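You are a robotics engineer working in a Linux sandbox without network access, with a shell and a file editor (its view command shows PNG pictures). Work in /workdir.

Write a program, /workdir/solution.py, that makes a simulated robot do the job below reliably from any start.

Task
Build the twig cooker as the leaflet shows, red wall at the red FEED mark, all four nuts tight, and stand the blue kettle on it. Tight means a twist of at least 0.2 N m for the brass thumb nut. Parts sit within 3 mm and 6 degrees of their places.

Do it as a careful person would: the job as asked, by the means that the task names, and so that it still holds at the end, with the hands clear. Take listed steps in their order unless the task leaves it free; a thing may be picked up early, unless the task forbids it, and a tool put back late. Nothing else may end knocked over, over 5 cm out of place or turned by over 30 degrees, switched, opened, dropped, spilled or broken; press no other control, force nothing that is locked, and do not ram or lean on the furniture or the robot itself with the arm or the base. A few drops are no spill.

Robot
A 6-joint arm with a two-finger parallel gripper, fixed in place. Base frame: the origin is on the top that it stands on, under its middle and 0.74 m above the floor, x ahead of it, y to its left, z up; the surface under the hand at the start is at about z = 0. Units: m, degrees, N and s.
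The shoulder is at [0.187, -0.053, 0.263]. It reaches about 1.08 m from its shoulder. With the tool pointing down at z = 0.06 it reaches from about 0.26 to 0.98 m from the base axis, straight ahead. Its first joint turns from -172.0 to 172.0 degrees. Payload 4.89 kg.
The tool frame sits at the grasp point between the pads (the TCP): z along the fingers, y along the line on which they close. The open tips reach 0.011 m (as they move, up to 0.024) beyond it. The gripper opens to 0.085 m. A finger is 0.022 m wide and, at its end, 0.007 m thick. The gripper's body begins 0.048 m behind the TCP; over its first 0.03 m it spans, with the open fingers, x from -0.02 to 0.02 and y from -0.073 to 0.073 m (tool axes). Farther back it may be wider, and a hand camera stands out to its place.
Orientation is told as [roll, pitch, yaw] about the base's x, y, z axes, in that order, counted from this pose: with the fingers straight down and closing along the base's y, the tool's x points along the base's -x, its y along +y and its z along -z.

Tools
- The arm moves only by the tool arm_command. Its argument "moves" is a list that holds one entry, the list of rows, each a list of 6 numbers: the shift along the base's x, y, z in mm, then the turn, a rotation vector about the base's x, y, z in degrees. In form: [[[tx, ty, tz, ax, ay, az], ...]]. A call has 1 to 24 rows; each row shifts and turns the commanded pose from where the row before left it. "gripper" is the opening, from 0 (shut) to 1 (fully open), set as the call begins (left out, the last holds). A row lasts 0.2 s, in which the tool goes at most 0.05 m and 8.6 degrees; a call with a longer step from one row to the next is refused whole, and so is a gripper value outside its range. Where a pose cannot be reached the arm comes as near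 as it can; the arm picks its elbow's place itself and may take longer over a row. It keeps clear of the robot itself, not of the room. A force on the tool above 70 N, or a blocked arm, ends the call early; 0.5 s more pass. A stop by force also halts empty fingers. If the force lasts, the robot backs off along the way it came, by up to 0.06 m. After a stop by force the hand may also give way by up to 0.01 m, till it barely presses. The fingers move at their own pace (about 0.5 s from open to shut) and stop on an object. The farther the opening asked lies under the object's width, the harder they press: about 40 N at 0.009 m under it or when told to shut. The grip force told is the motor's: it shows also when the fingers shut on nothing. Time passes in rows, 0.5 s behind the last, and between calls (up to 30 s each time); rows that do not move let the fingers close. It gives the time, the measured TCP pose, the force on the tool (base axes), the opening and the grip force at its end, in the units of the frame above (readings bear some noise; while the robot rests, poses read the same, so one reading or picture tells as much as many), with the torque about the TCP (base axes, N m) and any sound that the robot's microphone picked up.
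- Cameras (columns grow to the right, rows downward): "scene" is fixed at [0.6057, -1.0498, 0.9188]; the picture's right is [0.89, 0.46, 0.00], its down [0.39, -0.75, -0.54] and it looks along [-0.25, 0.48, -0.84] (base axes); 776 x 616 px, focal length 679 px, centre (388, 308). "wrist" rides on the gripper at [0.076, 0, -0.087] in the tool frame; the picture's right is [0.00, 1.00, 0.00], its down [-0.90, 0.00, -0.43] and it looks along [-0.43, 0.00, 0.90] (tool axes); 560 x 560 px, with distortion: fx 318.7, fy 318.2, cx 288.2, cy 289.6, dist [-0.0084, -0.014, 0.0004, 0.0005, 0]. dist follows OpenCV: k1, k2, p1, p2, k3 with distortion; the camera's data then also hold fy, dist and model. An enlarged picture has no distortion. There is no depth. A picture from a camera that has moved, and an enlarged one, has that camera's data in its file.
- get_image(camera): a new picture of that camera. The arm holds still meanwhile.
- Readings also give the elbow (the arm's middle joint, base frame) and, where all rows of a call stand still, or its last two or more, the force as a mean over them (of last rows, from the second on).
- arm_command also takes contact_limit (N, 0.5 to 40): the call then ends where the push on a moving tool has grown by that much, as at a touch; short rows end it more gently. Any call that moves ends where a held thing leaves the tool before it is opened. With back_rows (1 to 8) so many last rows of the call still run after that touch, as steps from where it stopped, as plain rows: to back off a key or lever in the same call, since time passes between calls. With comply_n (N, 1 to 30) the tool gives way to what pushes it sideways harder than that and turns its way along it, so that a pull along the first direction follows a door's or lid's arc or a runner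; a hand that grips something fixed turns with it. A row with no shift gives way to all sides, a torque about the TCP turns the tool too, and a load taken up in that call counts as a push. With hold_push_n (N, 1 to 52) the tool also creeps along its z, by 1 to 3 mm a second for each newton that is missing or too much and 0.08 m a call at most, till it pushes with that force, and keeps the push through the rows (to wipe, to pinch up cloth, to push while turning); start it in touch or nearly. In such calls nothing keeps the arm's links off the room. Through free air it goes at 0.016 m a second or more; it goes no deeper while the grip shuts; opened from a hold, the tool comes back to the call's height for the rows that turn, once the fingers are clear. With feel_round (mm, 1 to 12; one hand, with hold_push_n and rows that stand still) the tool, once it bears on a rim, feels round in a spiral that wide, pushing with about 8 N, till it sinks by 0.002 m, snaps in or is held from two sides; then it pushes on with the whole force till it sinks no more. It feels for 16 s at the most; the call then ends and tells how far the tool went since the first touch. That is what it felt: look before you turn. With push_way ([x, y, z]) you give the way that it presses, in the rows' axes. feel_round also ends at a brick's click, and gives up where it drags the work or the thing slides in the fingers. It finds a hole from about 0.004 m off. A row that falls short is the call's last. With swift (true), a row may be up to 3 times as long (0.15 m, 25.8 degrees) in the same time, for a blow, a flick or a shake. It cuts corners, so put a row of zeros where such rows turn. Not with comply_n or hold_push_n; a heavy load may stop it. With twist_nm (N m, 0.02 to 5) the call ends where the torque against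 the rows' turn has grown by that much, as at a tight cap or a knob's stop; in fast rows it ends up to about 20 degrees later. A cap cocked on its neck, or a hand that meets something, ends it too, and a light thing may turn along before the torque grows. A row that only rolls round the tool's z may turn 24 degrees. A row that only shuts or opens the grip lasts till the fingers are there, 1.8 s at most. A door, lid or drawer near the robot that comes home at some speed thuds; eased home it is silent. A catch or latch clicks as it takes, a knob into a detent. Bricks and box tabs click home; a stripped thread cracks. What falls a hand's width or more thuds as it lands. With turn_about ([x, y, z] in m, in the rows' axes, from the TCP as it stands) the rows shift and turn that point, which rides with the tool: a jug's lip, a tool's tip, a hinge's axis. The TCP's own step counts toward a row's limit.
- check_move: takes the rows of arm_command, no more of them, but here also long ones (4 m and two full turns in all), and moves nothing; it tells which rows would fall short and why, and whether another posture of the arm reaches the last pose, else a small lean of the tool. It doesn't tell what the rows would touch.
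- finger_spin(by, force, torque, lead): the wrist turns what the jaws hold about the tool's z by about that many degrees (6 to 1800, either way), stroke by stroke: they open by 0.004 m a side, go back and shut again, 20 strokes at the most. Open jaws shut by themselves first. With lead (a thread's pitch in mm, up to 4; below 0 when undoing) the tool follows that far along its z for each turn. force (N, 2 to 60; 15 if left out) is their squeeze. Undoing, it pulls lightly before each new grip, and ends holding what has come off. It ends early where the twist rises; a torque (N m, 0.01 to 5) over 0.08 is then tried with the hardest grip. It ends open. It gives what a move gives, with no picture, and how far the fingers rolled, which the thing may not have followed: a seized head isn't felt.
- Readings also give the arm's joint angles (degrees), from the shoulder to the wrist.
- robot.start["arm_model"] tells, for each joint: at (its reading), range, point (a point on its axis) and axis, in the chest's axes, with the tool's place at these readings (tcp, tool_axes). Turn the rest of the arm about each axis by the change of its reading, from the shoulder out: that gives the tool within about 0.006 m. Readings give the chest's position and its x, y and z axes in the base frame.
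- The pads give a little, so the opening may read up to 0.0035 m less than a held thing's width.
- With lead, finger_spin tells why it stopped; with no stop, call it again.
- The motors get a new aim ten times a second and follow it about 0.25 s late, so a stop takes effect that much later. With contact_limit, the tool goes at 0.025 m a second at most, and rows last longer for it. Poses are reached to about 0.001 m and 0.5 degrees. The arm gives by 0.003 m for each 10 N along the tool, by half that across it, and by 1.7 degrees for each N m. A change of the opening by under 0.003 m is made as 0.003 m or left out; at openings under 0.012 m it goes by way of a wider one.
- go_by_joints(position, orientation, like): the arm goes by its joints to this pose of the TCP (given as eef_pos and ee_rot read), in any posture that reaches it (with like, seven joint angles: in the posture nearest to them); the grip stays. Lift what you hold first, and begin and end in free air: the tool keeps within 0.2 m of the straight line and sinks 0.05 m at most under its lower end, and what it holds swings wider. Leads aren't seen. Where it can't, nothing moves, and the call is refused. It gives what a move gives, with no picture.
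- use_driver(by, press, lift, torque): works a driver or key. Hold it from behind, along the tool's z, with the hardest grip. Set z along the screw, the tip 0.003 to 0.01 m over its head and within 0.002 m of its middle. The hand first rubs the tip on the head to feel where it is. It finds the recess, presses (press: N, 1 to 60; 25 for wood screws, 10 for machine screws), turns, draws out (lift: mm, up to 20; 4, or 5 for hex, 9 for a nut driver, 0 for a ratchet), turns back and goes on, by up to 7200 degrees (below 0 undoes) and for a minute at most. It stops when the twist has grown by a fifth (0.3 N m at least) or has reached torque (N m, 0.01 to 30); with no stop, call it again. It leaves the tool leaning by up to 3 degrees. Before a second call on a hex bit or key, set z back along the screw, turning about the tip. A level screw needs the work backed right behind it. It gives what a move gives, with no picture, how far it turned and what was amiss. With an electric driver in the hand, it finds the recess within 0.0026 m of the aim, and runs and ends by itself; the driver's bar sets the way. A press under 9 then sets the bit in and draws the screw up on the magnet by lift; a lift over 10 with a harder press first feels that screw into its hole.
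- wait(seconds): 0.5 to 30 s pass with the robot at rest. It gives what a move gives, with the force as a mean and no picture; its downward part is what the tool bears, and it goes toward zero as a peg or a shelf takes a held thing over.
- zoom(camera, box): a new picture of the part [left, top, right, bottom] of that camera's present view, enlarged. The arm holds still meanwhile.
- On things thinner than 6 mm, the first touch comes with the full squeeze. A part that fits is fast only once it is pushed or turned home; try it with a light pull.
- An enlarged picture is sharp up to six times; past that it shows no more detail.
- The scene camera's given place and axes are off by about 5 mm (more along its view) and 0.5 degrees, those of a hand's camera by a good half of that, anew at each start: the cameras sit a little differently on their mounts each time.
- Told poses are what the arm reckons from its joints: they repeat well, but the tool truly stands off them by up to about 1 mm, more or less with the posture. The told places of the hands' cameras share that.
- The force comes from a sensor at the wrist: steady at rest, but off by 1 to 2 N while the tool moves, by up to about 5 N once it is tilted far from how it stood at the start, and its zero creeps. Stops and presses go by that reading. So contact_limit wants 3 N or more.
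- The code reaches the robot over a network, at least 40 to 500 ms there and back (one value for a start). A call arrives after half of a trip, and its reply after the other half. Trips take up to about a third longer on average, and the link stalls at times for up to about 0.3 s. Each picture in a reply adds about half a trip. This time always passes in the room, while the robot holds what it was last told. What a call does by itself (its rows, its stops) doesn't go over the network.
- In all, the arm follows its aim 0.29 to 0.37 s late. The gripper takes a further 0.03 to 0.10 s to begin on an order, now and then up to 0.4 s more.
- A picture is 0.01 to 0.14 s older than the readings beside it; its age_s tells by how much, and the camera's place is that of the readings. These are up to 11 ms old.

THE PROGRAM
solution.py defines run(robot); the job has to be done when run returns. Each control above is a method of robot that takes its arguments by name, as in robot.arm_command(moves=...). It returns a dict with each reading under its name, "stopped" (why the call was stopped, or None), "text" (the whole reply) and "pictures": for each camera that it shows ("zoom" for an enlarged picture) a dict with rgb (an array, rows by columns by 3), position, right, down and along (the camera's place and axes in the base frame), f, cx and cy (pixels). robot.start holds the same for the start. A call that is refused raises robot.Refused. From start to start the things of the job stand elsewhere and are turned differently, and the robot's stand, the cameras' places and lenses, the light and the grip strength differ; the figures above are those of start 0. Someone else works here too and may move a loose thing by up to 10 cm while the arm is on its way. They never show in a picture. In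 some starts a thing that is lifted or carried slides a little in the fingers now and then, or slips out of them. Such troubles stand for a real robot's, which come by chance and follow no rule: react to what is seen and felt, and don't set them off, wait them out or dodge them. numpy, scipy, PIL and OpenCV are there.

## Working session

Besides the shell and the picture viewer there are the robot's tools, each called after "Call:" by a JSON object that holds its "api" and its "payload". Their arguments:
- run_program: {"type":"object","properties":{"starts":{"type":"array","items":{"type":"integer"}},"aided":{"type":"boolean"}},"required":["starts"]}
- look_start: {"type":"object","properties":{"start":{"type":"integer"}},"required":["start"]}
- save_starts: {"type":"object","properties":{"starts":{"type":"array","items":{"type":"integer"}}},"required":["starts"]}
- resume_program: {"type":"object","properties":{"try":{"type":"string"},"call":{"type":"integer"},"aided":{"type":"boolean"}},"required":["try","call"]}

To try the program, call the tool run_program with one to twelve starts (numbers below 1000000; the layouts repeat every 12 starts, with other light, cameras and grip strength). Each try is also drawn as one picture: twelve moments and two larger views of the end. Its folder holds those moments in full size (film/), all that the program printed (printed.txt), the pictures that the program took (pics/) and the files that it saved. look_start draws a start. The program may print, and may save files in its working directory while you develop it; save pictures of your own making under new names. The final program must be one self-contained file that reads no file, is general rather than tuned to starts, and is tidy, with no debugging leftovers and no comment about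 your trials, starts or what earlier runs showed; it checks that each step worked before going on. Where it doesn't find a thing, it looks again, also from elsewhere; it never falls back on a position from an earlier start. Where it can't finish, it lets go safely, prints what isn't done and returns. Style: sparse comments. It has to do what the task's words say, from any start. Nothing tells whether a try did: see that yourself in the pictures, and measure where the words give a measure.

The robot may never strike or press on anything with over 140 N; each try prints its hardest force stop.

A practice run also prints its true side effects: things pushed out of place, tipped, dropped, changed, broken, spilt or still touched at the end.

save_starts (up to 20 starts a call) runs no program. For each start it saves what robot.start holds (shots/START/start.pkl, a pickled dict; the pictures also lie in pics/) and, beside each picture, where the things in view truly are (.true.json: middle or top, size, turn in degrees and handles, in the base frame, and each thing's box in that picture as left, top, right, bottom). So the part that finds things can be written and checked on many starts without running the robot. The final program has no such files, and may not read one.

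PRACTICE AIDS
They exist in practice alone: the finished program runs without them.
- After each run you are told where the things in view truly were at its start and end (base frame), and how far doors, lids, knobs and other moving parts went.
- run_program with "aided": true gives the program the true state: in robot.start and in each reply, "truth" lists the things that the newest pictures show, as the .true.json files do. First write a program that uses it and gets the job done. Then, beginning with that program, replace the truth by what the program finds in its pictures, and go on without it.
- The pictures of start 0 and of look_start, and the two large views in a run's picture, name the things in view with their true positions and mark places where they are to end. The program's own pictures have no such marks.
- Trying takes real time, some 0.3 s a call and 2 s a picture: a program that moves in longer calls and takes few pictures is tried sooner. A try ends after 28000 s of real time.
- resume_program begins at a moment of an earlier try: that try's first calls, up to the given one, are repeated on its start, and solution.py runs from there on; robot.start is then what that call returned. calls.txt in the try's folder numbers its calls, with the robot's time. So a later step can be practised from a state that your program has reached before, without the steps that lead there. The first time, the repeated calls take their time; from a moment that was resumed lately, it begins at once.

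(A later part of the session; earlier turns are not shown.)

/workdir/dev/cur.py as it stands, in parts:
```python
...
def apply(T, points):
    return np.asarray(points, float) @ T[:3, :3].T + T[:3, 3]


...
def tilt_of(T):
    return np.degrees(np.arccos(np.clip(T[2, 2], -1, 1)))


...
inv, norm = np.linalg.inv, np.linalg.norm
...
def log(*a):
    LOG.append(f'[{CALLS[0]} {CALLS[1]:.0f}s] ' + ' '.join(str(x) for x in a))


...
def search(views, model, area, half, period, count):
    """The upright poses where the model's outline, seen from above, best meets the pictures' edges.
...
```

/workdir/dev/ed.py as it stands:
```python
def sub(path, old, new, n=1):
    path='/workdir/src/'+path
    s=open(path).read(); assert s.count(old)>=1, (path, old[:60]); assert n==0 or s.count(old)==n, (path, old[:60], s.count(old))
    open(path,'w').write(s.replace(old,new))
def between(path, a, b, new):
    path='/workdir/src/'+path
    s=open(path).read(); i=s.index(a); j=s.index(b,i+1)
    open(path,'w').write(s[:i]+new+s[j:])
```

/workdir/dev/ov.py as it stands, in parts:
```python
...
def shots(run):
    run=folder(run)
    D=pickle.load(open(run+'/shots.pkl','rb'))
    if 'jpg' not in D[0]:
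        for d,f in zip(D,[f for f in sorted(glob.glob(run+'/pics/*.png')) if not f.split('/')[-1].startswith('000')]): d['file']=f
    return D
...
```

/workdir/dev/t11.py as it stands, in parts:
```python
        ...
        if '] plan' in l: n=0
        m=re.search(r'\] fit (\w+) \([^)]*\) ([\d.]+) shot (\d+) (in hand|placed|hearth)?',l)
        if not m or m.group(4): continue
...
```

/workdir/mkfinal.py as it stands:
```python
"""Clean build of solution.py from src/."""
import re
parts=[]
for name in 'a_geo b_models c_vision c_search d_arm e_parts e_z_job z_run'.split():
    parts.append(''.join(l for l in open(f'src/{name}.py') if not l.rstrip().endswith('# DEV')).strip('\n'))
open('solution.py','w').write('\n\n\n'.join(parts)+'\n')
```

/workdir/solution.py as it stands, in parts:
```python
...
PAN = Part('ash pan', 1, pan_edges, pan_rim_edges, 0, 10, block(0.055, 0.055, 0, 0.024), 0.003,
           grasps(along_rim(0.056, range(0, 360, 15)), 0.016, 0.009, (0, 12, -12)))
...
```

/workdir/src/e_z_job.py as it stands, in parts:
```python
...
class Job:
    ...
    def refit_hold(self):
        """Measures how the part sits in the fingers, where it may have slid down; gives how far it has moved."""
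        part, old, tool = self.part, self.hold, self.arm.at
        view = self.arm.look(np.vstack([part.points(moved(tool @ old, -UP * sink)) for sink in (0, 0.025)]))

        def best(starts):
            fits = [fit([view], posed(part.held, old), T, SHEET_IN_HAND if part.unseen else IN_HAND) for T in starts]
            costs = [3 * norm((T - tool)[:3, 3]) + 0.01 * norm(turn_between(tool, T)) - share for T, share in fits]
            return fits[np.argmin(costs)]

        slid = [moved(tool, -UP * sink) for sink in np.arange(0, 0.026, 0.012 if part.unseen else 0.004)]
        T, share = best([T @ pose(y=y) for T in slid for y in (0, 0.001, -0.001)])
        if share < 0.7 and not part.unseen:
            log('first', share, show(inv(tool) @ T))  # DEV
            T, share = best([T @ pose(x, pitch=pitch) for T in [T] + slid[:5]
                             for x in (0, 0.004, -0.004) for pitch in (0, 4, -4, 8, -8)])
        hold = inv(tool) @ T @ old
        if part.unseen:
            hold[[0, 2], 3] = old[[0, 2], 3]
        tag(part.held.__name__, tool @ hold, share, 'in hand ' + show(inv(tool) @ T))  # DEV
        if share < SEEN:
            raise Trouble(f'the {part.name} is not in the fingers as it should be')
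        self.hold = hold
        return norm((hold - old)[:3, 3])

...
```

View /workdir/v/a.png

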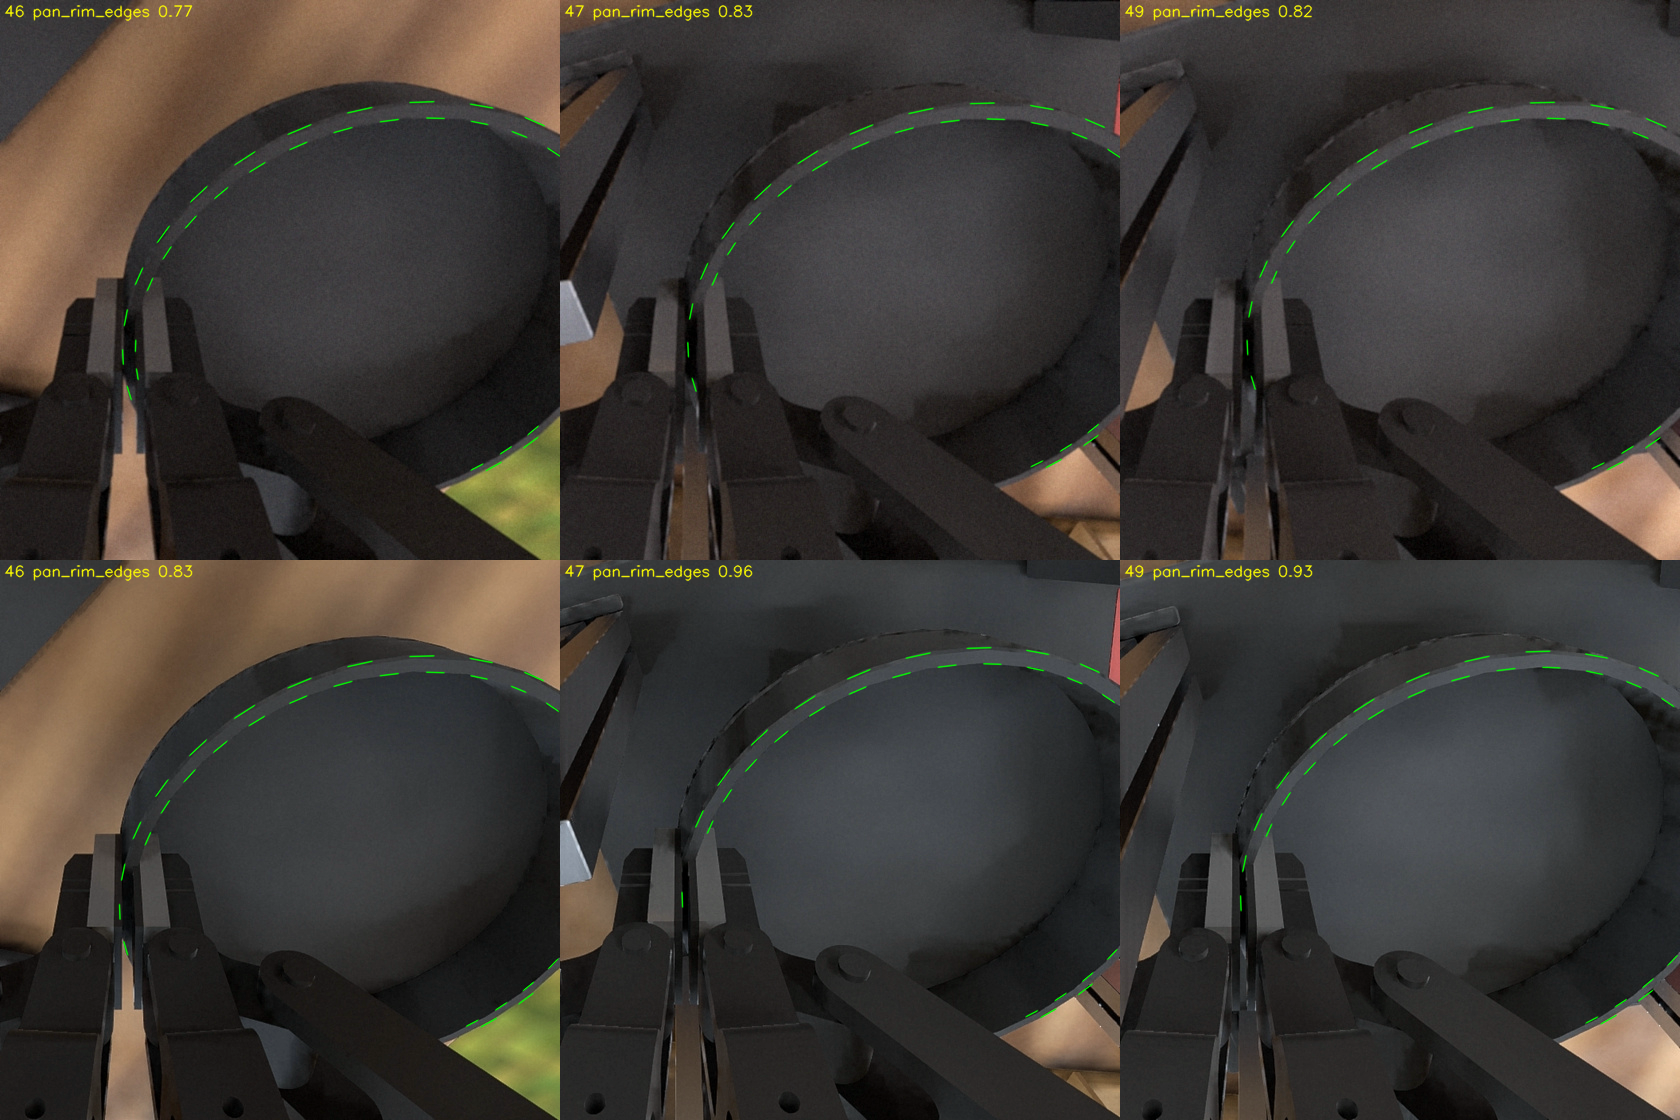

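```bash
cd /workdir && cat > dev/p1.py <<'E'
import sys,glob,re,numpy as np
sys.path.insert(0,'dev'); from ov import *
S=lib(); A=[];B=[]
for f in sorted(glob.glob('/workdir/runs/0[23]*/log.txt')):
    L=[l for l in open(f) if 'fit pan_rim' in l]
    ks=[(int(re.search(r'shot (\d+)',l)[1]),'placed' in l) for l in L]
    if not any(p for _,p in ks): continue
    i=[p for _,p in ks].index(True)
    D=shots(f.split('/')[3])
    last=D[ks[i-1][0]]; hold=S.inv(last['tool'])@last['fits'][-1][1]
    first=D[ks[0][0]]; h0=S.inv(first['tool'])@first['fits'][-1][1]
    placed=D[ks[i][0]]['fits'][-1][1]
    m=re.search(r'placed \(([-\d.]+) ([-\d.]+)',L[i]); off=placed[:3,:3]@[float(m[1]),float(m[2]),0]
    R=last['tool'][:3,:3]; off=R.T@off
    top=S.apply(hold,(0,0,0.016))*1000; t0=S.apply(h0,(0,0,0.016))*1000
    nom=np.array([0,np.sign(top[1])*55.75]); lean=S.tilt_of(last['tool']@S.DOWN)
    sg=np.array([1,np.sign(top[1])])
    new=off[:2]+(top[:2]-nom)
    print(f.split('/')[3],'lean %.0f'%lean,'hold',(top[:2]*sg).round(1),top[2].round(1),'first',(t0[:2]*sg).round(1),'placed',(off[:2]*sg).round(1),'new',(new*sg).round(1))
    if lean<5 and np.hypot(*off[:2])<4: A.append(off[:2]*sg);B.append(new*sg)
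print(np.mean(A,0),np.std(A,0),np.mean(B,0),np.std(B,0))
E
python dev/p1.py
```

```text
020_start100 lean 0 hold [-0.6 56.2] 15.4 first [-0.2 56.9] placed [0.1 0.3] new [-0.4  0.7]
020_start101 lean 0 hold [ 1.1 56.6] 15.8 first [ 0.9 55.3] placed [ 0.3 -0.2] new [1.4 0.7]
020_start102 lean 0 hold [ 0.2 56. ] 14.1 first [ 0.2 55.7] placed [-0.3 -0.3] new [-0.1 -0.1]
020_start103 lean 1 hold [-0.3 56.5] 22.5 first [-0.8 56.4] placed [-0.2 -0.3] new [-0.5  0.4]
020_start104 lean 0 hold [-0.6 55.6] 15.6 first [-0.8 56.2] placed [-0.6  0.1] new [-1.2 -0. ]
020_start105 lean 1 hold [-1.  57.4] 16.8 first [-0.3 55.6] placed [ 0.4 -2. ] new [-0.5 -0.3]
020_start106 lean 0 hold [-0.3 55.5] 15.1 first [-0.5 55.7] placed [-0.6 -0.4] new [-0.9 -0.6]
020_start107 lean 1 hold [-0.9 57.1] 16.9 first [-0.4 55.1] placed [-0.1 -1.9] new [-1.  -0.5]
020_start108 lean 0 hold [ 0.3 55.6] 15.6 first [-0.2 55.6] placed [-0.5  0.1] new [-0.1 -0. ]
020_start109 lean 0 hold [-0.6 56.9] 15.1 first [-0.1 56.9] placed [-0.1 -0.4] new [-0.7  0.7]
020_start110 lean 1 hold [ 1.2 56.2] 15.1 first [ 0.9 56.3] placed [ 0.7 -1.1] new [ 1.9 -0.6]
020_start111 lean 0 hold [ 0.  56.8] 14.7 first [ 0.4 56.7] placed [-0.1 -0.2] new [-0.   0.8]
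022_start132 lean 0 hold [ 0.4 56.8] 15.8 first [ 0.5 55.9] placed [-0.3 -0.8] new [0.1 0.3]
022_start133 lean 1 hold [ 0.4 55.2] 15.9 first [-0.1 55.4] placed [0.2 0.2] new [ 0.6 -0.3]
022_start135 lean 1 hold [ 0.3 56.9] 15.9 first [ 0.8 57.1] placed [-0.4 -0.1] new [-0.2  1. ]
022_start137 lean 0 hold [-0.3 55.5] 15.8 first [-0.3 55.3] placed [-0.8 -0.9] new [-1.2 -1.2]
022_start139 lean 0 hold [-0.8 56.5] 21.8 first [-0.  56.6] placed [-0.6  6.2] new [-1.3  6.9]
023_start140 lean 0 hold [-1.  55.8] 15.0 first [-1.5 55.8] placed [ 0.2 -0.3] new [-0.8 -0.2]
023_start141 lean 1 hold [-1.5 58. ] 17.8 first [-1.8 56.3] placed [-0.5 -1.5] new [-2.   0.7]
023_start142 lean 0 hold [-1.  56.7] 15.9 first [-0.4 56.3] placed [-0.1  0.4] new [-1.1  1.4]
023_start143 lean 0 hold [ 1. 55.] 14.2 first [ 0.8 54.9] placed [0.1 0.3] new [ 1.1 -0.5]
023_start146 lean 0 hold [ 0.7 56.6] 15.8 first [ 0.8 56.1] placed [ 0.3 -0.8] new [1. 0.]
023_start150 lean 0 hold [-0.8 57.2] 16.7 first [-0.3 56.9] placed [-0.1 -0.2] new [-0.9  1.3]
024_start204 lean 1 hold [-0.2 56.6] 16.0 first [-0.3 56.7] placed [ 0.3 -0.2] new [0.1 0.7]
024_start205 lean 1 hold [-0.6 56. ] 16.3 first [-0.6 56.1] placed [-0.1 -1. ] new [-0.6 -0.8]
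024_start206 lean 1 hold [ 0.  56.4] 17.3 first [ 0.3 55.6] placed [-0.3 -1.6] new [-0.3 -1. ]
024_start207 lean 0 hold [-1.  57.3] 16.0 first [-0.9 56.2] placed [ 0.1 -1.8] new [-0.9 -0.3]
024_start208 lean 0 hold [-1.  56.1] 15.7 first [-0.8 56.3] placed [ 0.3 -0.6] new [-0.7 -0.2]
024_start209 lean 0 hold [-0.  56.3] 16.2 first [ 0.1 56.3] placed [-0.8 -0.8] new [-0.9 -0.2]
024_start210 lean 0 hold [ 0.3 56.3] 15.5 first [ 0.2 56. ] placed [-0.2 -0.4] new [0.1 0.2]
024_start211 lean 0 hold [-0.8 56.9] 15.3 first [-0.4 56.5] placed [-0.2 -1. ] new [-1.   0.1]
024_start212 lean 1 hold [-0.4 57. ] 22.6 first [ 0.2 56.7] placed [-0.1 -1.3] new [-0.5 -0.1]
024_start213 lean 1 hold [ 0.3 57.2] 16.7 first [ 0.7 56.3] placed [ 0.4 -1.3] new [0.7 0.1]
024_start214 lean 0 hold [ 0.4 55.5] 14.9 first [ 0.2 55.7] placed [-0.4  0.3] new [0. 0.]
024_start215 lean 1 hold [ 1.2 57. ] 16.1 first [ 1.3 55.9] placed [-0.1 -0.9] new [1.1 0.4]
029_start312 lean 1 hold [-0.1 55.9] 15.5 first [-0.5 56.3] placed [-0.6 -0.3] new [-0.7 -0.1]
029_start314 lean 0 hold [ 0.5 57. ] 14.6 first [ 1.1 56.9] placed [-0.1  0.4] new [0.4 1.7]
029_start316 lean 0 hold [-2.4 56.5] 16.0 first [-1.9 56.6] placed [-0.  -0.4] new [-2.5  0.3]
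029_start317 lean 0 hold [ 1.9 56.1] 15.8 first [ 1.2 56.9] placed [-0.1 -0.9] new [ 1.8 -0.5]
029_start319 lean 0 hold [-0.8 57.4] 16.4 first [-0.4 56.7] placed [-0.2 -0.8] new [-1.   0.9]
029_start321 lean 0 hold [-0.1 55.4] 14.2 first [-0.3 55.8] placed [0.4 0.7] new [0.3 0.3]
032_start408 lean 0 hold [-0.7 55.9] 15.2 first [-0.6 56.4] placed [-0.5 -0. ] new [-1.2  0.1]
032_start415 lean 0 hold [-1.6 57.1] 17.1 first [-1. 57.] placed [-0.1 -0.9] new [-1.7  0.4]
032_start417 lean 2 hold [-0.5 57.4] 17.4 first [-0.2 56. ] placed [ 0.2 -1.4] new [-0.4  0.3]
032_start419 lean 0 hold [ 0.8 56.7] 15.3 first [ 0.9 56. ] placed [-0.6 -0.4] new [0.2 0.5]
[-0.1142 -0.5617] [0.3504 0.659 ] [-0.3032  0.1413] [0.9257 0.6144]
```

```bash
cd /workdir && python - <<'E'
import sys; sys.path.insert(0,'dev')
from ed import *
sub('e_z_job.py',"""        if part.unseen:
            hold[[0, 2], 3] = old[[0, 2], 3]
""","""        unclear = [0, 2] if part.unseen else [1] if part is PAN else []  # the ways that the camera tells poorly
        hold[unclear, 3] = old[unclear, 3]
""")
E
python mkfinal.py && awk 'length>120' solution.py; grep -n "DEV\|log(\|tag(" solution.py; python -m pyflakes solution.py 2>/dev/null; wc -l solution.py; python -c "
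import numpy as np
h=np.eye(4);o=np.ones((4,4));h[[],3]=o[[],3];print(h)"; cp solution.py dev/final_3.py; rm -rf src_v7; cp -r src src_v7
```

```text
1316 solution.py
[[1. 0. 0. 0.]
 [0. 1. 0. 0.]
 [0. 0. 1. 0.]
 [0. 0. 0. 1.]]
```

Call:
{"api": "run_program", "payload": {"starts": [504,505,506,507,508,509,510,511,512,513,514,515]}}

```text
start 504: the program ran to its end; ended at 2241 s after 1196 calls; force stops 0; side effects: none; picture: runs/035_start504/film.png
truly, at the start (base frame, m): cooker hearth middle [0.278, -0.517, 0.065], turned 85.0 degrees; grooved post middle [0.353, -0.955, 0.062], turned 62.0 degrees; grooved post middle [0.377, -0.911, 0.062], turned 62.0 degrees; grooved post middle [0.292, -0.922, 0.062], turned 62.0 degrees; grooved post middle [0.315, -0.878, 0.062], turned 62.0 degrees; feed wall middle [0.393, -0.727, 0.06], turned 86.0 degrees; vented wall middle [0.343, -0.723, 0.06], turned 86.0 degrees; vented wall middle [0.293, -0.719, 0.06], turned 86.0 degrees; vented wall middle [0.243, -0.715, 0.06], turned 86.0 degrees; ash pan middle [0.446, -0.292, 0.012], turned 84.0 degrees; fire grate middle [0.448, -0.118, 0.014], turned 95.0 degrees; top plate middle [0.239, -0.276, 0.01], turned 87.0 degrees; pot bar middle [0.493, -0.735, 0.022], turned 86.0 degrees; pot bar middle [0.444, -0.731, 0.022], turned 86.0 degrees; blue billy kettle middle [0.198, -0.107, 0.06], turned 167.0 degrees; brass thumb nut middle [0.503, -0.608, 0.009], turned 83.0 degrees
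truly, at the end (base frame, m): cooker hearth middle [0.277, -0.517, 0.065], turned 85.0 degrees; grooved post middle [0.325, -0.586, 0.062], turned -7.0 degrees; grooved post middle [0.337, -0.456, 0.062], turned 84.0 degrees; grooved post middle [0.207, -0.445, 0.062], turned 85.0 degrees; grooved post middle [0.196, -0.575, 0.062], turned 87.0 degrees; feed wall middle [0.331, -0.521, 0.062], turned 85.0 degrees; vented wall middle [0.272, -0.45, 0.062], turned 175.0 degrees; vented wall middle [0.26, -0.58, 0.062], turned 175.0 degrees; vented wall middle [0.201, -0.511, 0.062], turned 85.0 degrees; ash pan middle [0.267, -0.516, 0.024], turned 58.0 degrees; fire grate middle [0.267, -0.516, 0.044], turned 85.0 degrees; top plate middle [0.266, -0.516, 0.121], turned 85.0 degrees; pot bar middle [0.266, -0.516, 0.135], turned 85.0 degrees; pot bar middle [0.421, -0.702, 0.012], turned 85.0 degrees; blue billy kettle middle [0.198, -0.107, 0.06], turned 167.0 degrees; brass thumb nut middle [0.326, -0.586, 0.124], turned 40.0 degrees
the arm did not get to [ 0.287 -0.517  0.226]: stopped in row 5: the held thing left the tool; the commanded pose is now the measured one; trying again
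the bar with its notch down is not where it was; trying again
the bar with its notch down is out of reach; trying again
the bar with its notch down is not where it was; trying again
the bar with its notch down is out of reach; trying again
the bar with its notch down is not to be found; trying again
the bar with its notch down is not to be found; trying again
the bar with its notch down is out of reach; trying again
the bar with its notch down is out of reach; trying again
the bar with its notch down is not where it was; trying again
the bar with its notch down is not to be found; trying again
the bar with its notch down is not to be found
giving up. Not done: bar with its notch down, kettle

start 505: the program ran to its end; ended at 1236 s after 606 calls; force stops 0; side effects: none; picture: runs/035_start505/film.png
truly, at the start (base frame, m): cooker hearth middle [0.309, -0.528, 0.065], turned 75.0 degrees; grooved post middle [0.358, -0.946, 0.062], turned 81.0 degrees; grooved post middle [0.366, -0.897, 0.062], turned 81.0 degrees; grooved post middle [0.289, -0.936, 0.062], turned 81.0 degrees; grooved post middle [0.297, -0.886, 0.062], turned 81.0 degrees; feed wall middle [0.385, -0.761, 0.06], turned 92.0 degrees; vented wall middle [0.335, -0.763, 0.06], turned 92.0 degrees; vented wall middle [0.285, -0.764, 0.06], turned 92.0 degrees; vented wall middle [0.235, -0.766, 0.06], turned 92.0 degrees; ash pan middle [0.429, -0.313, 0.012], turned 73.0 degrees; fire grate middle [0.429, -0.127, 0.014], turned 85.0 degrees; top plate middle [0.261, -0.284, 0.01], turned 92.0 degrees; pot bar middle [0.486, -0.758, 0.022], turned 92.0 degrees; pot bar middle [0.436, -0.76, 0.022], turned 92.0 degrees; blue billy kettle middle [0.25, -0.092,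 0.06], turned 161.0 degrees; brass thumb nut middle [0.496, -0.598, 0.009], turned 87.0 degrees
truly, at the end (base frame, m): cooker hearth middle [0.309, -0.527, 0.065], turned 75.0 degrees; grooved post middle [0.343, -0.604, 0.062], turned -15.0 degrees; grooved post middle [0.253, -0.445, 0.062], turned 74.0 degrees; grooved post middle [0.378, -0.479, 0.062], turned 72.0 degrees; grooved post middle [0.218, -0.569, 0.062], turned 74.0 degrees; feed wall middle [0.36, -0.542, 0.062], turned 75.0 degrees; vented wall middle [0.28, -0.587, 0.062], turned 164.0 degrees; vented wall middle [0.235, -0.507, 0.062], turned 74.0 degrees; ash pan middle [0.299, -0.524, 0.024], turned 39.0 degrees; fire grate middle [0.298, -0.525, 0.044], turned 75.0 degrees; top plate middle [0.298, -0.524, 0.121], turned 165.0 degrees; pot bar middle [0.298, -0.523, 0.135], turned 75.0 degrees; pot bar middle [0.298, -0.523, 0.135], turned 165.0 degrees; blue billy kettle middle [0.301, -0.513, 0.206], turned 75.0 degrees; brass thumb nut middle [0.343, -0.604, 0.124], turned 44.0 degrees; brass thumb nut middle [0.378, -0.479, 0.124], turned 56.0 degrees
this is the other bar; trying again
The cooker is built and the kettle stands on it.

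start 506: the program ran to its end; ended at 1291 s after 649 calls; force stops 0; side effects: none; picture: runs/035_start506/film.png
truly, at the start (base frame, m): cooker hearth middle [0.506, -0.31, 0.065], turned 8.0 degrees; grooved post middle [0.083, -0.489, 0.062], turned 9.0 degrees; grooved post middle [0.133, -0.481, 0.062], turned 9.0 degrees; grooved post middle [0.072, -0.42, 0.062], turned 9.0 degrees; grooved post middle [0.121, -0.412, 0.062], turned 9.0 degrees; feed wall middle [0.241, -0.401, 0.06], turned 3.0 degrees; vented wall middle [0.238, -0.351, 0.06], turned 3.0 degrees; vented wall middle [0.235, -0.302, 0.06], turned 3.0 degrees; vented wall middle [0.232, -0.252, 0.06], turned 3.0 degrees; ash pan middle [0.684, -0.443, 0.012], turned 2.0 degrees; fire grate middle [0.835, -0.45, 0.014], turned 12.0 degrees; top plate middle [0.713, -0.235, 0.01], turned -1.0 degrees; pot bar middle [0.246, -0.502, 0.022], turned 3.0 degrees; pot bar middle [0.243, -0.452, 0.022], turned 3.0 degrees; blue billy kettle middle [0.89, -0.28, 0.06], turned 72.0 degrees; brass thumb nut middle [0.36, -0.416, 0.009], turned 6.0 degrees
truly, at the end (base frame, m): cooker hearth middle [0.505, -0.309, 0.065], turned 9.0 degrees; grooved post middle [0.449, -0.372, 0.062], turned 9.0 degrees; grooved post middle [0.577, -0.353, 0.062], turned 97.0 degrees; grooved post middle [0.429, -0.243, 0.062], turned 99.0 degrees; grooved post middle [0.558, -0.224, 0.062], turned 9.0 degrees; feed wall middle [0.512, -0.362, 0.062], turned 9.0 degrees; vented wall middle [0.493, -0.234, 0.062], turned 8.0 degrees; vented wall middle [0.568, -0.289, 0.062], turned -82.0 degrees; vented wall middle [0.439, -0.309, 0.062], turned -81.0 degrees; ash pan middle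 [0.503, -0.299, 0.024], turned -28.0 degrees; fire grate middle [0.503, -0.299, 0.044], turned 9.0 degrees; top plate middle [0.503, -0.299, 0.121], turned 9.0 degrees; pot bar middle [0.503, -0.299, 0.135], turned 9.0 degrees; pot bar middle [0.503, -0.299, 0.135], turned -81.0 degrees; blue billy kettle middle [0.514, -0.297, 0.206], turned 9.0 degrees; brass thumb nut middle [0.449, -0.372, 0.124], turned -75.0 degrees
The cooker is built and the kettle stands on it.

start 507: the program ran to its end; ended at 1359 s after 619 calls; force stops 0; side effects: none; picture: runs/035_start507/film.png
truly, at the start (base frame, m): cooker hearth middle [0.554, 0.098, 0.065], turned 46.0 degrees; grooved post middle [0.329, -0.225, 0.062], turned 49.0 degrees; grooved post middle [0.362, -0.187, 0.062], turned 49.0 degrees; grooved post middle [0.276, -0.179, 0.062], turned 49.0 degrees; grooved post middle [0.309, -0.141, 0.062], turned 49.0 degrees; feed wall middle [0.419, -0.069, 0.06], turned 37.0 degrees; vented wall middle [0.389, -0.029, 0.06], turned 37.0 degrees; vented wall middle [0.359, 0.011, 0.06], turned 37.0 degrees; vented wall middle [0.329, 0.051, 0.06], turned 37.0 degrees; ash pan middle [0.821, 0.165, 0.012], turned 49.0 degrees; fire grate middle [0.872, 0.337, 0.014], turned 20.0 degrees; top plate middle [0.66, 0.303, 0.01], turned 48.0 degrees; pot bar middle [0.48, -0.15, 0.022], turned 37.0 degrees; pot bar middle [0.45, -0.11, 0.022], turned 37.0 degrees; blue billy kettle middle [0.728, 0.49, 0.06], turned 135.0 degrees; brass thumb nut middle [0.606, -0.088, 0.009], turned 35.0 degrees
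truly, at the end (base frame, m): cooker hearth middle [0.553, 0.098, 0.065], turned 46.0 degrees; grooved post middle [0.637, 0.107, 0.062], turned 137.0 degrees; grooved post middle [0.547, 0.013, 0.062], turned 46.0 degrees; grooved post middle [0.543, 0.197, 0.062], turned 137.0 degrees; feed wall middle [0.593, 0.06, 0.062], turned 46.0 degrees; vented wall middle [0.59, 0.152, 0.062], turned -44.0 degrees; vented wall middle [0.5, 0.058, 0.062], turned -44.0 degrees; vented wall middle [0.498, 0.15, 0.062], turned 46.0 degrees; ash pan middle [0.545, 0.105, 0.024], turned 19.0 degrees; fire grate middle [0.545, 0.105, 0.044], turned 46.0 degrees; top plate middle [0.544, 0.105, 0.121], turned 46.0 degrees; pot bar middle [0.545, 0.105, 0.135], turned 47.0 degrees; pot bar middle [0.545, 0.105, 0.135], turned -43.0 degrees; blue billy kettle middle [0.552, 0.112, 0.206], turned 46.0 degrees; brass thumb nut middle [0.453, 0.103, 0.124], turned 4.0 degrees; brass thumb nut middle [0.543, 0.197, 0.124], turned -176.0 degrees
the nut is not where it was; trying again
The cooker is built and the kettle stands on it.

start 508: the program ran to its end; ended at 1609 s after 744 calls; force stops 0; side effects: none; picture: runs/035_start508/film.png
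truly, at the start (base frame, m): cooker hearth middle [0.316, -0.539, 0.065], turned 83.0 degrees; grooved post middle [0.314, -0.902, 0.062], turned 100.0 degrees; grooved post middle [0.305, -0.852, 0.062], turned 100.0 degrees; grooved post middle [0.245, -0.914, 0.062], turned 100.0 degrees; grooved post middle [0.236, -0.865, 0.062], turned 100.0 degrees; feed wall middle [0.32, -0.722, 0.06], turned 85.0 degrees; vented wall middle [0.27, -0.718, 0.06], turned 85.0 degrees; vented wall middle [0.22, -0.714, 0.06], turned 85.0 degrees; vented wall middle [0.17, -0.71, 0.06], turned 85.0 degrees; ash pan middle [0.409, -0.331, 0.012], turned 91.0 degrees; fire grate middle [0.457, -0.166, 0.014], turned 82.0 degrees; top plate middle [0.226, -0.326, 0.01], turned 88.0 degrees; pot bar middle [0.42, -0.73, 0.022], turned 85.0 degrees; pot bar middle [0.371, -0.726, 0.022], turned 85.0 degrees; blue billy kettle middle [0.271, -0.122, 0.06], turned -170.0 degrees; brass thumb nut middle [0.483, -0.67, 0.009], turned 126.0 degrees
truly, at the end (base frame, m): cooker hearth middle [0.315, -0.538, 0.065], turned 83.0 degrees; grooved post middle [0.361, -0.609, 0.062], turned 83.0 degrees; grooved post middle [0.247, -0.464, 0.062], turned 84.0 degrees; grooved post middle [0.377, -0.48, 0.062], turned 82.0 degrees; grooved post middle [0.232, -0.593, 0.062], turned 84.0 degrees; feed wall middle [0.369, -0.545, 0.062], turned 83.0 degrees; vented wall middle [0.313, -0.471, 0.062], turned 173.0 degrees; vented wall middle [0.296, -0.601, 0.062], turned 173.0 degrees; vented wall middle [0.239, -0.529, 0.062], turned 83.0 degrees; ash pan middle [0.304, -0.537, 0.024], turned 55.0 degrees; fire grate middle [0.304, -0.537, 0.044], turned 79.0 degrees; top plate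 middle [0.305, -0.536, 0.121], turned 83.0 degrees; pot bar middle [0.417, -0.73, 0.022], turned 85.0 degrees; pot bar middle [0.367, -0.726, 0.022], turned 85.0 degrees; blue billy kettle middle [0.273, -0.113, 0.06], turned -175.0 degrees; brass thumb nut middle [0.486, -0.283, 0.012], turned -149.0 degrees
the grate is not in the fingers as it should be; trying again
the grate is not in the fingers as it should be; trying again
the arm did not get to [ 0.482 -0.669  0.189]: stopped in row 6: the held thing left the tool; the commanded pose is now the measured one; trying again
the arm did not get to [ 0.446 -0.722  0.024]: stopped in row 7: the force on the tool changed by as much as was asked; the commanded pose now lies on the row's line, as far along as the tool got; trying again
the arm did not get to [ 0.446 -0.722  0.025]: stopped in row 8: the force on the tool changed by as much as was asked; the commanded pose now lies on the row's line, as far along as the tool got; trying again
the arm did not get to [ 0.446 -0.722  0.024]: stopped in row 8: the force on the tool changed by as much as was asked; the commanded pose now lies on the row's line, as far along as the tool got; trying again
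the nut had fallen over; trying again
the arm did not get to [ 0.471 -0.275  0.055]: stopped in row 6: the arm was blocked (forearm on something outside); the commanded pose is now the measured one; trying again
the arm did not get to [ 0.472 -0.276  0.056]: stopped in row 6: the arm was blocked; the commanded pose is now the measured one; trying again
the arm did not get to [ 0.472 -0.275  0.189]: stopped in row 15: the held thing left the tool; the commanded pose is now the measured one; trying again
the nut had fallen over; trying again
the arm did not get to [ 0.472 -0.275  0.055]: stopped in row 6: the arm was blocked; the commanded pose is now the measured one; trying again
the arm did not get to [ 0.472 -0.275  0.188]: stopped in row 11: the held thing left the tool; the commanded pose is now the measured one; trying again
the nut had fallen over
giving up. Not done: nut, bar with its notch up, bar with its notch down, kettle

start 509: the program ran to its end; ended at 1866 s after 792 calls; force stops 0; side effects: none; picture: runs/035_start509/film.png
truly, at the start (base frame, m): cooker hearth middle [0.547, 0.149, 0.065], turned 40.0 degrees; grooved post middle [0.332, -0.212, 0.062], turned 34.0 degrees; grooved post middle [0.373, -0.184, 0.062], turned 34.0 degrees; grooved post middle [0.293, -0.154, 0.062], turned 34.0 degrees; grooved post middle [0.334, -0.126, 0.062], turned 34.0 degrees; feed wall middle [0.439, -0.052, 0.06], turned 44.0 degrees; vented wall middle [0.404, -0.016, 0.06], turned 44.0 degrees; vented wall middle [0.37, 0.02, 0.06], turned 44.0 degrees; vented wall middle [0.335, 0.057, 0.06], turned 44.0 degrees; ash pan middle [0.787, 0.158, 0.012], turned 49.0 degrees; fire grate middle [0.934, 0.323, 0.014], turned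 55.0 degrees; top plate middle [0.698, 0.312, 0.01], turned 39.0 degrees; pot bar middle [0.508, -0.125, 0.022], turned 44.0 degrees; pot bar middle [0.474, -0.089, 0.022], turned 44.0 degrees; blue billy kettle middle [0.755, 0.506, 0.06], turned 129.0 degrees; brass thumb nut middle [0.636, 0.032, 0.009], turned 24.0 degrees
truly, at the end (base frame, m): cooker hearth middle [0.546, 0.149, 0.065], turned 40.0 degrees; grooved post middle [0.63, 0.15, 0.062], turned -143.0 degrees; grooved post middle [0.531, 0.065, 0.062], turned 41.0 degrees; grooved post middle [0.546, 0.248, 0.062], turned 131.0 degrees; feed wall middle [0.579, 0.108, 0.062], turned 41.0 degrees; vented wall middle [0.589, 0.199, 0.062], turned -50.0 degrees; vented wall middle [0.489, 0.115, 0.062], turned -49.0 degrees; fire grate middle [0.539, 0.157, 0.044], turned 40.0 degrees; top plate middle [0.539, 0.157, 0.121], turned 40.0 degrees; pot bar middle [0.539, 0.157, 0.135], turned 41.0 degrees; pot bar middle [0.539, 0.157, 0.135], turned -50.0 degrees; blue billy kettle middle [0.547, 0.164, 0.206], turned 40.0 degrees; brass thumb nut middle [0.531, 0.065, 0.124], turned -48.0 degrees; brass thumb nut middle [0.546, 0.249, 0.124], turned 103.0 degrees; brass thumb nut middle [0.447, 0.164, 0.124], turned 8.0 degrees; brass thumb nut middle [0.63, 0.15, 0.124], turned -68.0 degrees
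the feed wall has turned the hand; trying again
the arm did not get to [0.637 0.032 0.191]: stopped in row 6: the held thing left the tool; the commanded pose is now the measured one; trying again
the nut is not where it was; trying again
the nut had fallen over; trying again
the nut had fallen over; trying again
the arm did not get to [0.53  0.061 0.192]: stopped in row 5: the held thing left the tool; the commanded pose is now the measured one; trying again
the nut had fallen over; trying again
The cooker is built and the kettle stands on it.

start 510: the program ran to its end; ended at 1214 s after 619 calls; force stops 0; side effects: none; picture: runs/035_start510/film.png
truly, at the start (base frame, m): cooker hearth middle [0.324, -0.52, 0.065], turned 97.0 degrees; grooved post middle [0.37, -0.939, 0.062], turned 72.0 degrees; grooved post middle [0.385, -0.891, 0.062], turned 72.0 degrees; grooved post middle [0.303, -0.918, 0.062], turned 72.0 degrees; grooved post middle [0.318, -0.87, 0.062], turned 72.0 degrees; feed wall middle [0.398, -0.741, 0.06], turned 97.0 degrees; vented wall middle [0.349, -0.747, 0.06], turned 97.0 degrees; vented wall middle [0.299, -0.753, 0.06], turned 97.0 degrees; vented wall middle [0.249, -0.76, 0.06], turned 97.0 degrees; ash pan middle [0.462, -0.314, 0.012], turned 85.0 degrees; fire grate middle [0.416, -0.128, 0.014], turned 83.0 degrees; top plate middle [0.239, -0.307, 0.01], turned 107.0 degrees; pot bar middle [0.499, -0.729, 0.022], turned 97.0 degrees; pot bar middle [0.449, -0.735, 0.022], turned 97.0 degrees; blue billy kettle middle [0.24, -0.138, 0.06], turned 179.0 degrees; brass thumb nut middle [0.472, -0.601, 0.009], turned 88.0 degrees
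truly, at the end (base frame, m): cooker hearth middle [0.324, -0.519, 0.065], turned 97.0 degrees; grooved post middle [0.385, -0.578, 0.062], turned 6.0 degrees; grooved post middle [0.37, -0.448, 0.062], turned 97.0 degrees; grooved post middle [0.241, -0.463, 0.062], turned 95.0 degrees; grooved post middle [0.256, -0.592, 0.062], turned 97.0 degrees; feed wall middle [0.378, -0.513, 0.062], turned 97.0 degrees; vented wall middle [0.306, -0.455, 0.062], turned -173.0 degrees; vented wall middle [0.32, -0.585, 0.062], turned -173.0 degrees; vented wall middle [0.248, -0.528, 0.062], turned 97.0 degrees; ash pan middle [0.313, -0.52, 0.024], turned 50.0 degrees; fire grate middle [0.313, -0.52, 0.044], turned 96.0 degrees; top plate middle [0.313, -0.52, 0.121], turned -174.0 degrees; pot bar middle [0.313, -0.521, 0.135], turned 96.0 degrees; pot bar middle [0.314, -0.521, 0.135], turned -174.0 degrees; blue billy kettle middle [0.312, -0.51, 0.206], turned 97.0 degrees; brass thumb nut middle [0.385, -0.577, 0.124], turned 42.0 degrees
stopped in row 7: the held thing left the tool; the commanded pose is now the measured one; trying again
The cooker is built and the kettle stands on it.

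start 511: the program ran to its end; ended at 1335 s after 639 calls; force stops 0; side effects: none; picture: runs/035_start511/film.png
truly, at the start (base frame, m): cooker hearth middle [0.323, -0.534, 0.065], turned 97.0 degrees; grooved post middle [0.426, -0.9, 0.062], turned 101.0 degrees; grooved post middle [0.416, -0.85, 0.062], turned 101.0 degrees; grooved post middle [0.357, -0.913, 0.062], turned 101.0 degrees; grooved post middle [0.347, -0.863, 0.062], turned 101.0 degrees; feed wall middle [0.378, -0.72, 0.06], turned 98.0 degrees; vented wall middle [0.329, -0.727, 0.06], turned 98.0 degrees; vented wall middle [0.279, -0.734, 0.06], turned 98.0 degrees; vented wall middle [0.23, -0.741, 0.06], turned 98.0 degrees; ash pan middle [0.441, -0.304, 0.012], turned 84.0 degrees; fire grate middle [0.46, -0.15, 0.014], turned 78.0 degrees; top plate middle [0.235, -0.319, 0.01], turned 79.0 degrees; pot bar middle [0.479, -0.706, 0.022], turned 98.0 degrees; pot bar middle [0.429, -0.713, 0.022], turned 98.0 degrees; blue billy kettle middle [0.299, -0.125, 0.06], turned -179.0 degrees; brass thumb nut middle [0.496, -0.612, 0.009], turned 85.0 degrees
truly, at the end (base frame, m): cooker hearth middle [0.323, -0.533, 0.065], turned 97.0 degrees; grooved post middle [0.384, -0.592, 0.062], turned 97.0 degrees; grooved post middle [0.369, -0.462, 0.062], turned 97.0 degrees; grooved post middle [0.255, -0.607, 0.062], turned 96.0 degrees; feed wall middle [0.376, -0.527, 0.062], turned 97.0 degrees; vented wall middle [0.305, -0.471, 0.062], turned -173.0 degrees; vented wall middle [0.32, -0.6, 0.062], turned -173.0 degrees; vented wall middle [0.247, -0.543, 0.062], turned 97.0 degrees; ash pan middle [0.314, -0.534, 0.024], turned 55.0 degrees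; fire grate middle [0.312, -0.535, 0.044], turned 96.0 degrees; top plate middle [0.312, -0.535, 0.121], turned 97.0 degrees; pot bar middle [0.312, -0.536, 0.135], turned 97.0 degrees; pot bar middle [0.312, -0.535, 0.135], turned -173.0 degrees; blue billy kettle middle [0.311, -0.524, 0.206], turned 96.0 degrees; brass thumb nut middle [0.384, -0.592, 0.124], turned 67.0 degrees; brass thumb nut middle [0.369, -0.462, 0.124], turned 65.0 degrees
the grate is not where it was; trying again
The cooker is built and the kettle stands on it.

start 512: the program ran to its end; ended at 1164 s after 632 calls; force stops 0; side effects: none; picture: runs/035_start512/film.png
truly, at the start (base frame, m): cooker hearth middle [0.296, -0.52, 0.065], turned 77.0 degrees; grooved post middle [0.38, -0.939, 0.062], turned 69.0 degrees; grooved post middle [0.398, -0.893, 0.062], turned 69.0 degrees; grooved post middle [0.314, -0.914, 0.062], turned 69.0 degrees; grooved post middle [0.332, -0.867, 0.062], turned 69.0 degrees; feed wall middle [0.379, -0.745, 0.06], turned 99.0 degrees; vented wall middle [0.33, -0.753, 0.06], turned 99.0 degrees; vented wall middle [0.28, -0.761, 0.06], turned 99.0 degrees; vented wall middle [0.231, -0.769, 0.06], turned 99.0 degrees; ash pan middle [0.43, -0.321, 0.012], turned 75.0 degrees; fire grate middle [0.419, -0.12, 0.014], turned 103.0 degrees; top plate middle [0.237, -0.3, 0.01], turned 75.0 degrees; pot bar middle [0.479, -0.728, 0.022], turned 99.0 degrees; pot bar middle [0.43, -0.736, 0.022], turned 99.0 degrees; blue billy kettle middle [0.212, -0.092, 0.06], turned -166.0 degrees; brass thumb nut middle [0.499, -0.631, 0.009], turned 87.0 degrees
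truly, at the end (base frame, m): cooker hearth middle [0.296, -0.519, 0.065], turned 77.0 degrees; grooved post middle [0.334, -0.594, 0.062], turned -11.0 degrees; grooved post middle [0.363, -0.467, 0.062], turned 77.0 degrees; grooved post middle [0.207, -0.566, 0.062], turned 77.0 degrees; feed wall middle [0.348, -0.531, 0.062], turned 77.0 degrees; vented wall middle [0.299, -0.453, 0.062], turned 167.0 degrees; vented wall middle [0.271, -0.58, 0.062], turned 167.0 degrees; ash pan middle [0.285, -0.517, 0.024], turned 14.0 degrees; fire grate middle [0.285, -0.516, 0.044], turned 77.0 degrees; top plate middle [0.285, -0.517, 0.121], turned 77.0 degrees; pot bar middle [0.285, -0.517, 0.135], turned 77.0 degrees; pot bar middle [0.284, -0.516, 0.135], turned 167.0 degrees; blue billy kettle middle [0.288, -0.506, 0.206], turned 78.0 degrees; brass thumb nut middle [0.335, -0.594, 0.124], turned 71.0 degrees; brass thumb nut middle [0.363, -0.467, 0.124], turned 3.0 degrees; brass thumb nut middle [0.236, -0.439, 0.124], turned 34.0 degrees
the ash pan is not where it was; trying again
The cooker is built and the kettle stands on it.

start 513: the program ran to its end; ended at 1393 s after 614 calls; force stops 0; side effects: none; picture: runs/035_start513/film.png
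truly, at the start (base frame, m): cooker hearth middle [0.289, -0.531, 0.065], turned 104.0 degrees; grooved post middle [0.281, -0.898, 0.062], turned 99.0 degrees; grooved post middle [0.273, -0.849, 0.062], turned 99.0 degrees; grooved post middle [0.212, -0.909, 0.062], turned 99.0 degrees; grooved post middle [0.204, -0.86, 0.062], turned 99.0 degrees; feed wall middle [0.345, -0.735, 0.06], turned 83.0 degrees; vented wall middle [0.295, -0.728, 0.06], turned 83.0 degrees; vented wall middle [0.246, -0.722, 0.06], turned 83.0 degrees; vented wall middle [0.196, -0.715, 0.06], turned 83.0 degrees; ash pan middle [0.4, -0.316, 0.012], turned 90.0 degrees; fire grate middle [0.435, -0.122, 0.014], turned 79.0 degrees; top plate middle [0.227, -0.301, 0.01], turned 73.0 degrees; pot bar middle [0.445, -0.748, 0.022], turned 83.0 degrees; pot bar middle [0.395, -0.741, 0.022], turned 83.0 degrees; blue billy kettle middle [0.231, -0.085, 0.06], turned 153.0 degrees; brass thumb nut middle [0.469, -0.635, 0.009], turned 87.0 degrees
truly, at the end (base frame, m): cooker hearth middle [0.288, -0.53, 0.065], turned 104.0 degrees; grooved post middle [0.356, -0.58, 0.062], turned 104.0 degrees; grooved post middle [0.324, -0.454, 0.062], turned 103.0 degrees; grooved post middle [0.23, -0.611, 0.062], turned 104.0 degrees; vented wall middle [0.261, -0.469, 0.062], turned 14.0 degrees; vented wall middle [0.293, -0.596, 0.062], turned 14.0 degrees; fire grate middle [0.277, -0.533, 0.044], turned 104.0 degrees; top plate middle [0.277, -0.533, 0.121], turned 14.0 degrees; pot bar middle [0.277, -0.533, 0.135], turned 104.0 degrees; pot bar middle [0.277, -0.533, 0.135], turned 14.0 degrees; blue billy kettle middle [0.275, -0.522, 0.206], turned 104.0 degrees; brass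 thumb nut middle [0.356, -0.58, 0.124], turned 75.0 degrees; brass thumb nut middle [0.325, -0.454, 0.124], turned 75.0 degrees; brass thumb nut middle [0.199, -0.485, 0.124], turned 57.0 degrees; brass thumb nut middle [0.23, -0.611, 0.124], turned 54.0 degrees; cooker leaflet middle [-0.002, -0.453, 0.133], turned 93.0 degrees
The cooker is built and the kettle stands on it.

start 514: the simulator could not run this start; take another

start 515: the program ran to its end; ended at 1409 s after 646 calls; force stops 0; side effects: none; picture: runs/035_start515/film.png
truly, at the start (base frame, m): cooker hearth middle [0.305, -0.512, 0.065], turned 115.0 degrees; grooved post middle [0.371, -0.902, 0.062], turned 117.0 degrees; grooved post middle [0.348, -0.857, 0.062], turned 117.0 degrees; grooved post middle [0.308, -0.934, 0.062], turned 117.0 degrees; grooved post middle [0.286, -0.889, 0.062], turned 117.0 degrees; feed wall middle [0.343, -0.736, 0.06], turned 94.0 degrees; vented wall middle [0.293, -0.74, 0.06], turned 94.0 degrees; vented wall middle [0.244, -0.744, 0.06], turned 94.0 degrees; vented wall middle [0.194, -0.748, 0.06], turned 94.0 degrees; ash pan middle [0.44, -0.315, 0.012], turned 90.0 degrees; fire grate middle [0.456, -0.174, 0.014], turned 81.0 degrees; top plate middle [0.255, -0.282, 0.01], turned 96.0 degrees; pot bar middle [0.444, -0.728, 0.022], turned 94.0 degrees; pot bar middle [0.394, -0.732, 0.022], turned 94.0 degrees; blue billy kettle middle [0.214, -0.095, 0.06], turned 160.0 degrees; brass thumb nut middle [0.494, -0.617, 0.009], turned 97.0 degrees
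truly, at the end (base frame, m): cooker hearth middle [0.305, -0.511, 0.065], turned 115.0 degrees; grooved post middle [0.264, -0.603, 0.062], turned 116.0 degrees; grooved post middle [0.382, -0.546, 0.062], turned 115.0 degrees; vented wall middle [0.323, -0.574, 0.062], turned 26.0 degrees; fire grate middle [0.295, -0.516, 0.044], turned 111.0 degrees; top plate middle [0.295, -0.516, 0.121], turned 25.0 degrees; pot bar middle [0.295, -0.516, 0.135], turned 115.0 degrees; pot bar middle [0.295, -0.516, 0.135], turned 25.0 degrees; blue billy kettle middle [0.29, -0.507, 0.206], turned 115.0 degrees; brass thumb nut middle [0.382, -0.547, 0.124], turned 81.0 degrees; brass thumb nut middle [0.326, -0.429, 0.124], turned 28.0 degrees; brass thumb nut middle [0.209, -0.485, 0.124], turned 63.0 degrees; brass thumb nut middle [0.265, -0.603, 0.124], turned 67.0 degrees; cooker leaflet middle [0.022, -0.547, 0.133], turned 99.0 degrees; slotted block middle [0.319, -0.738, 0.016], turned 94.0 degrees
The cooker is built and the kettle stands on it.
```

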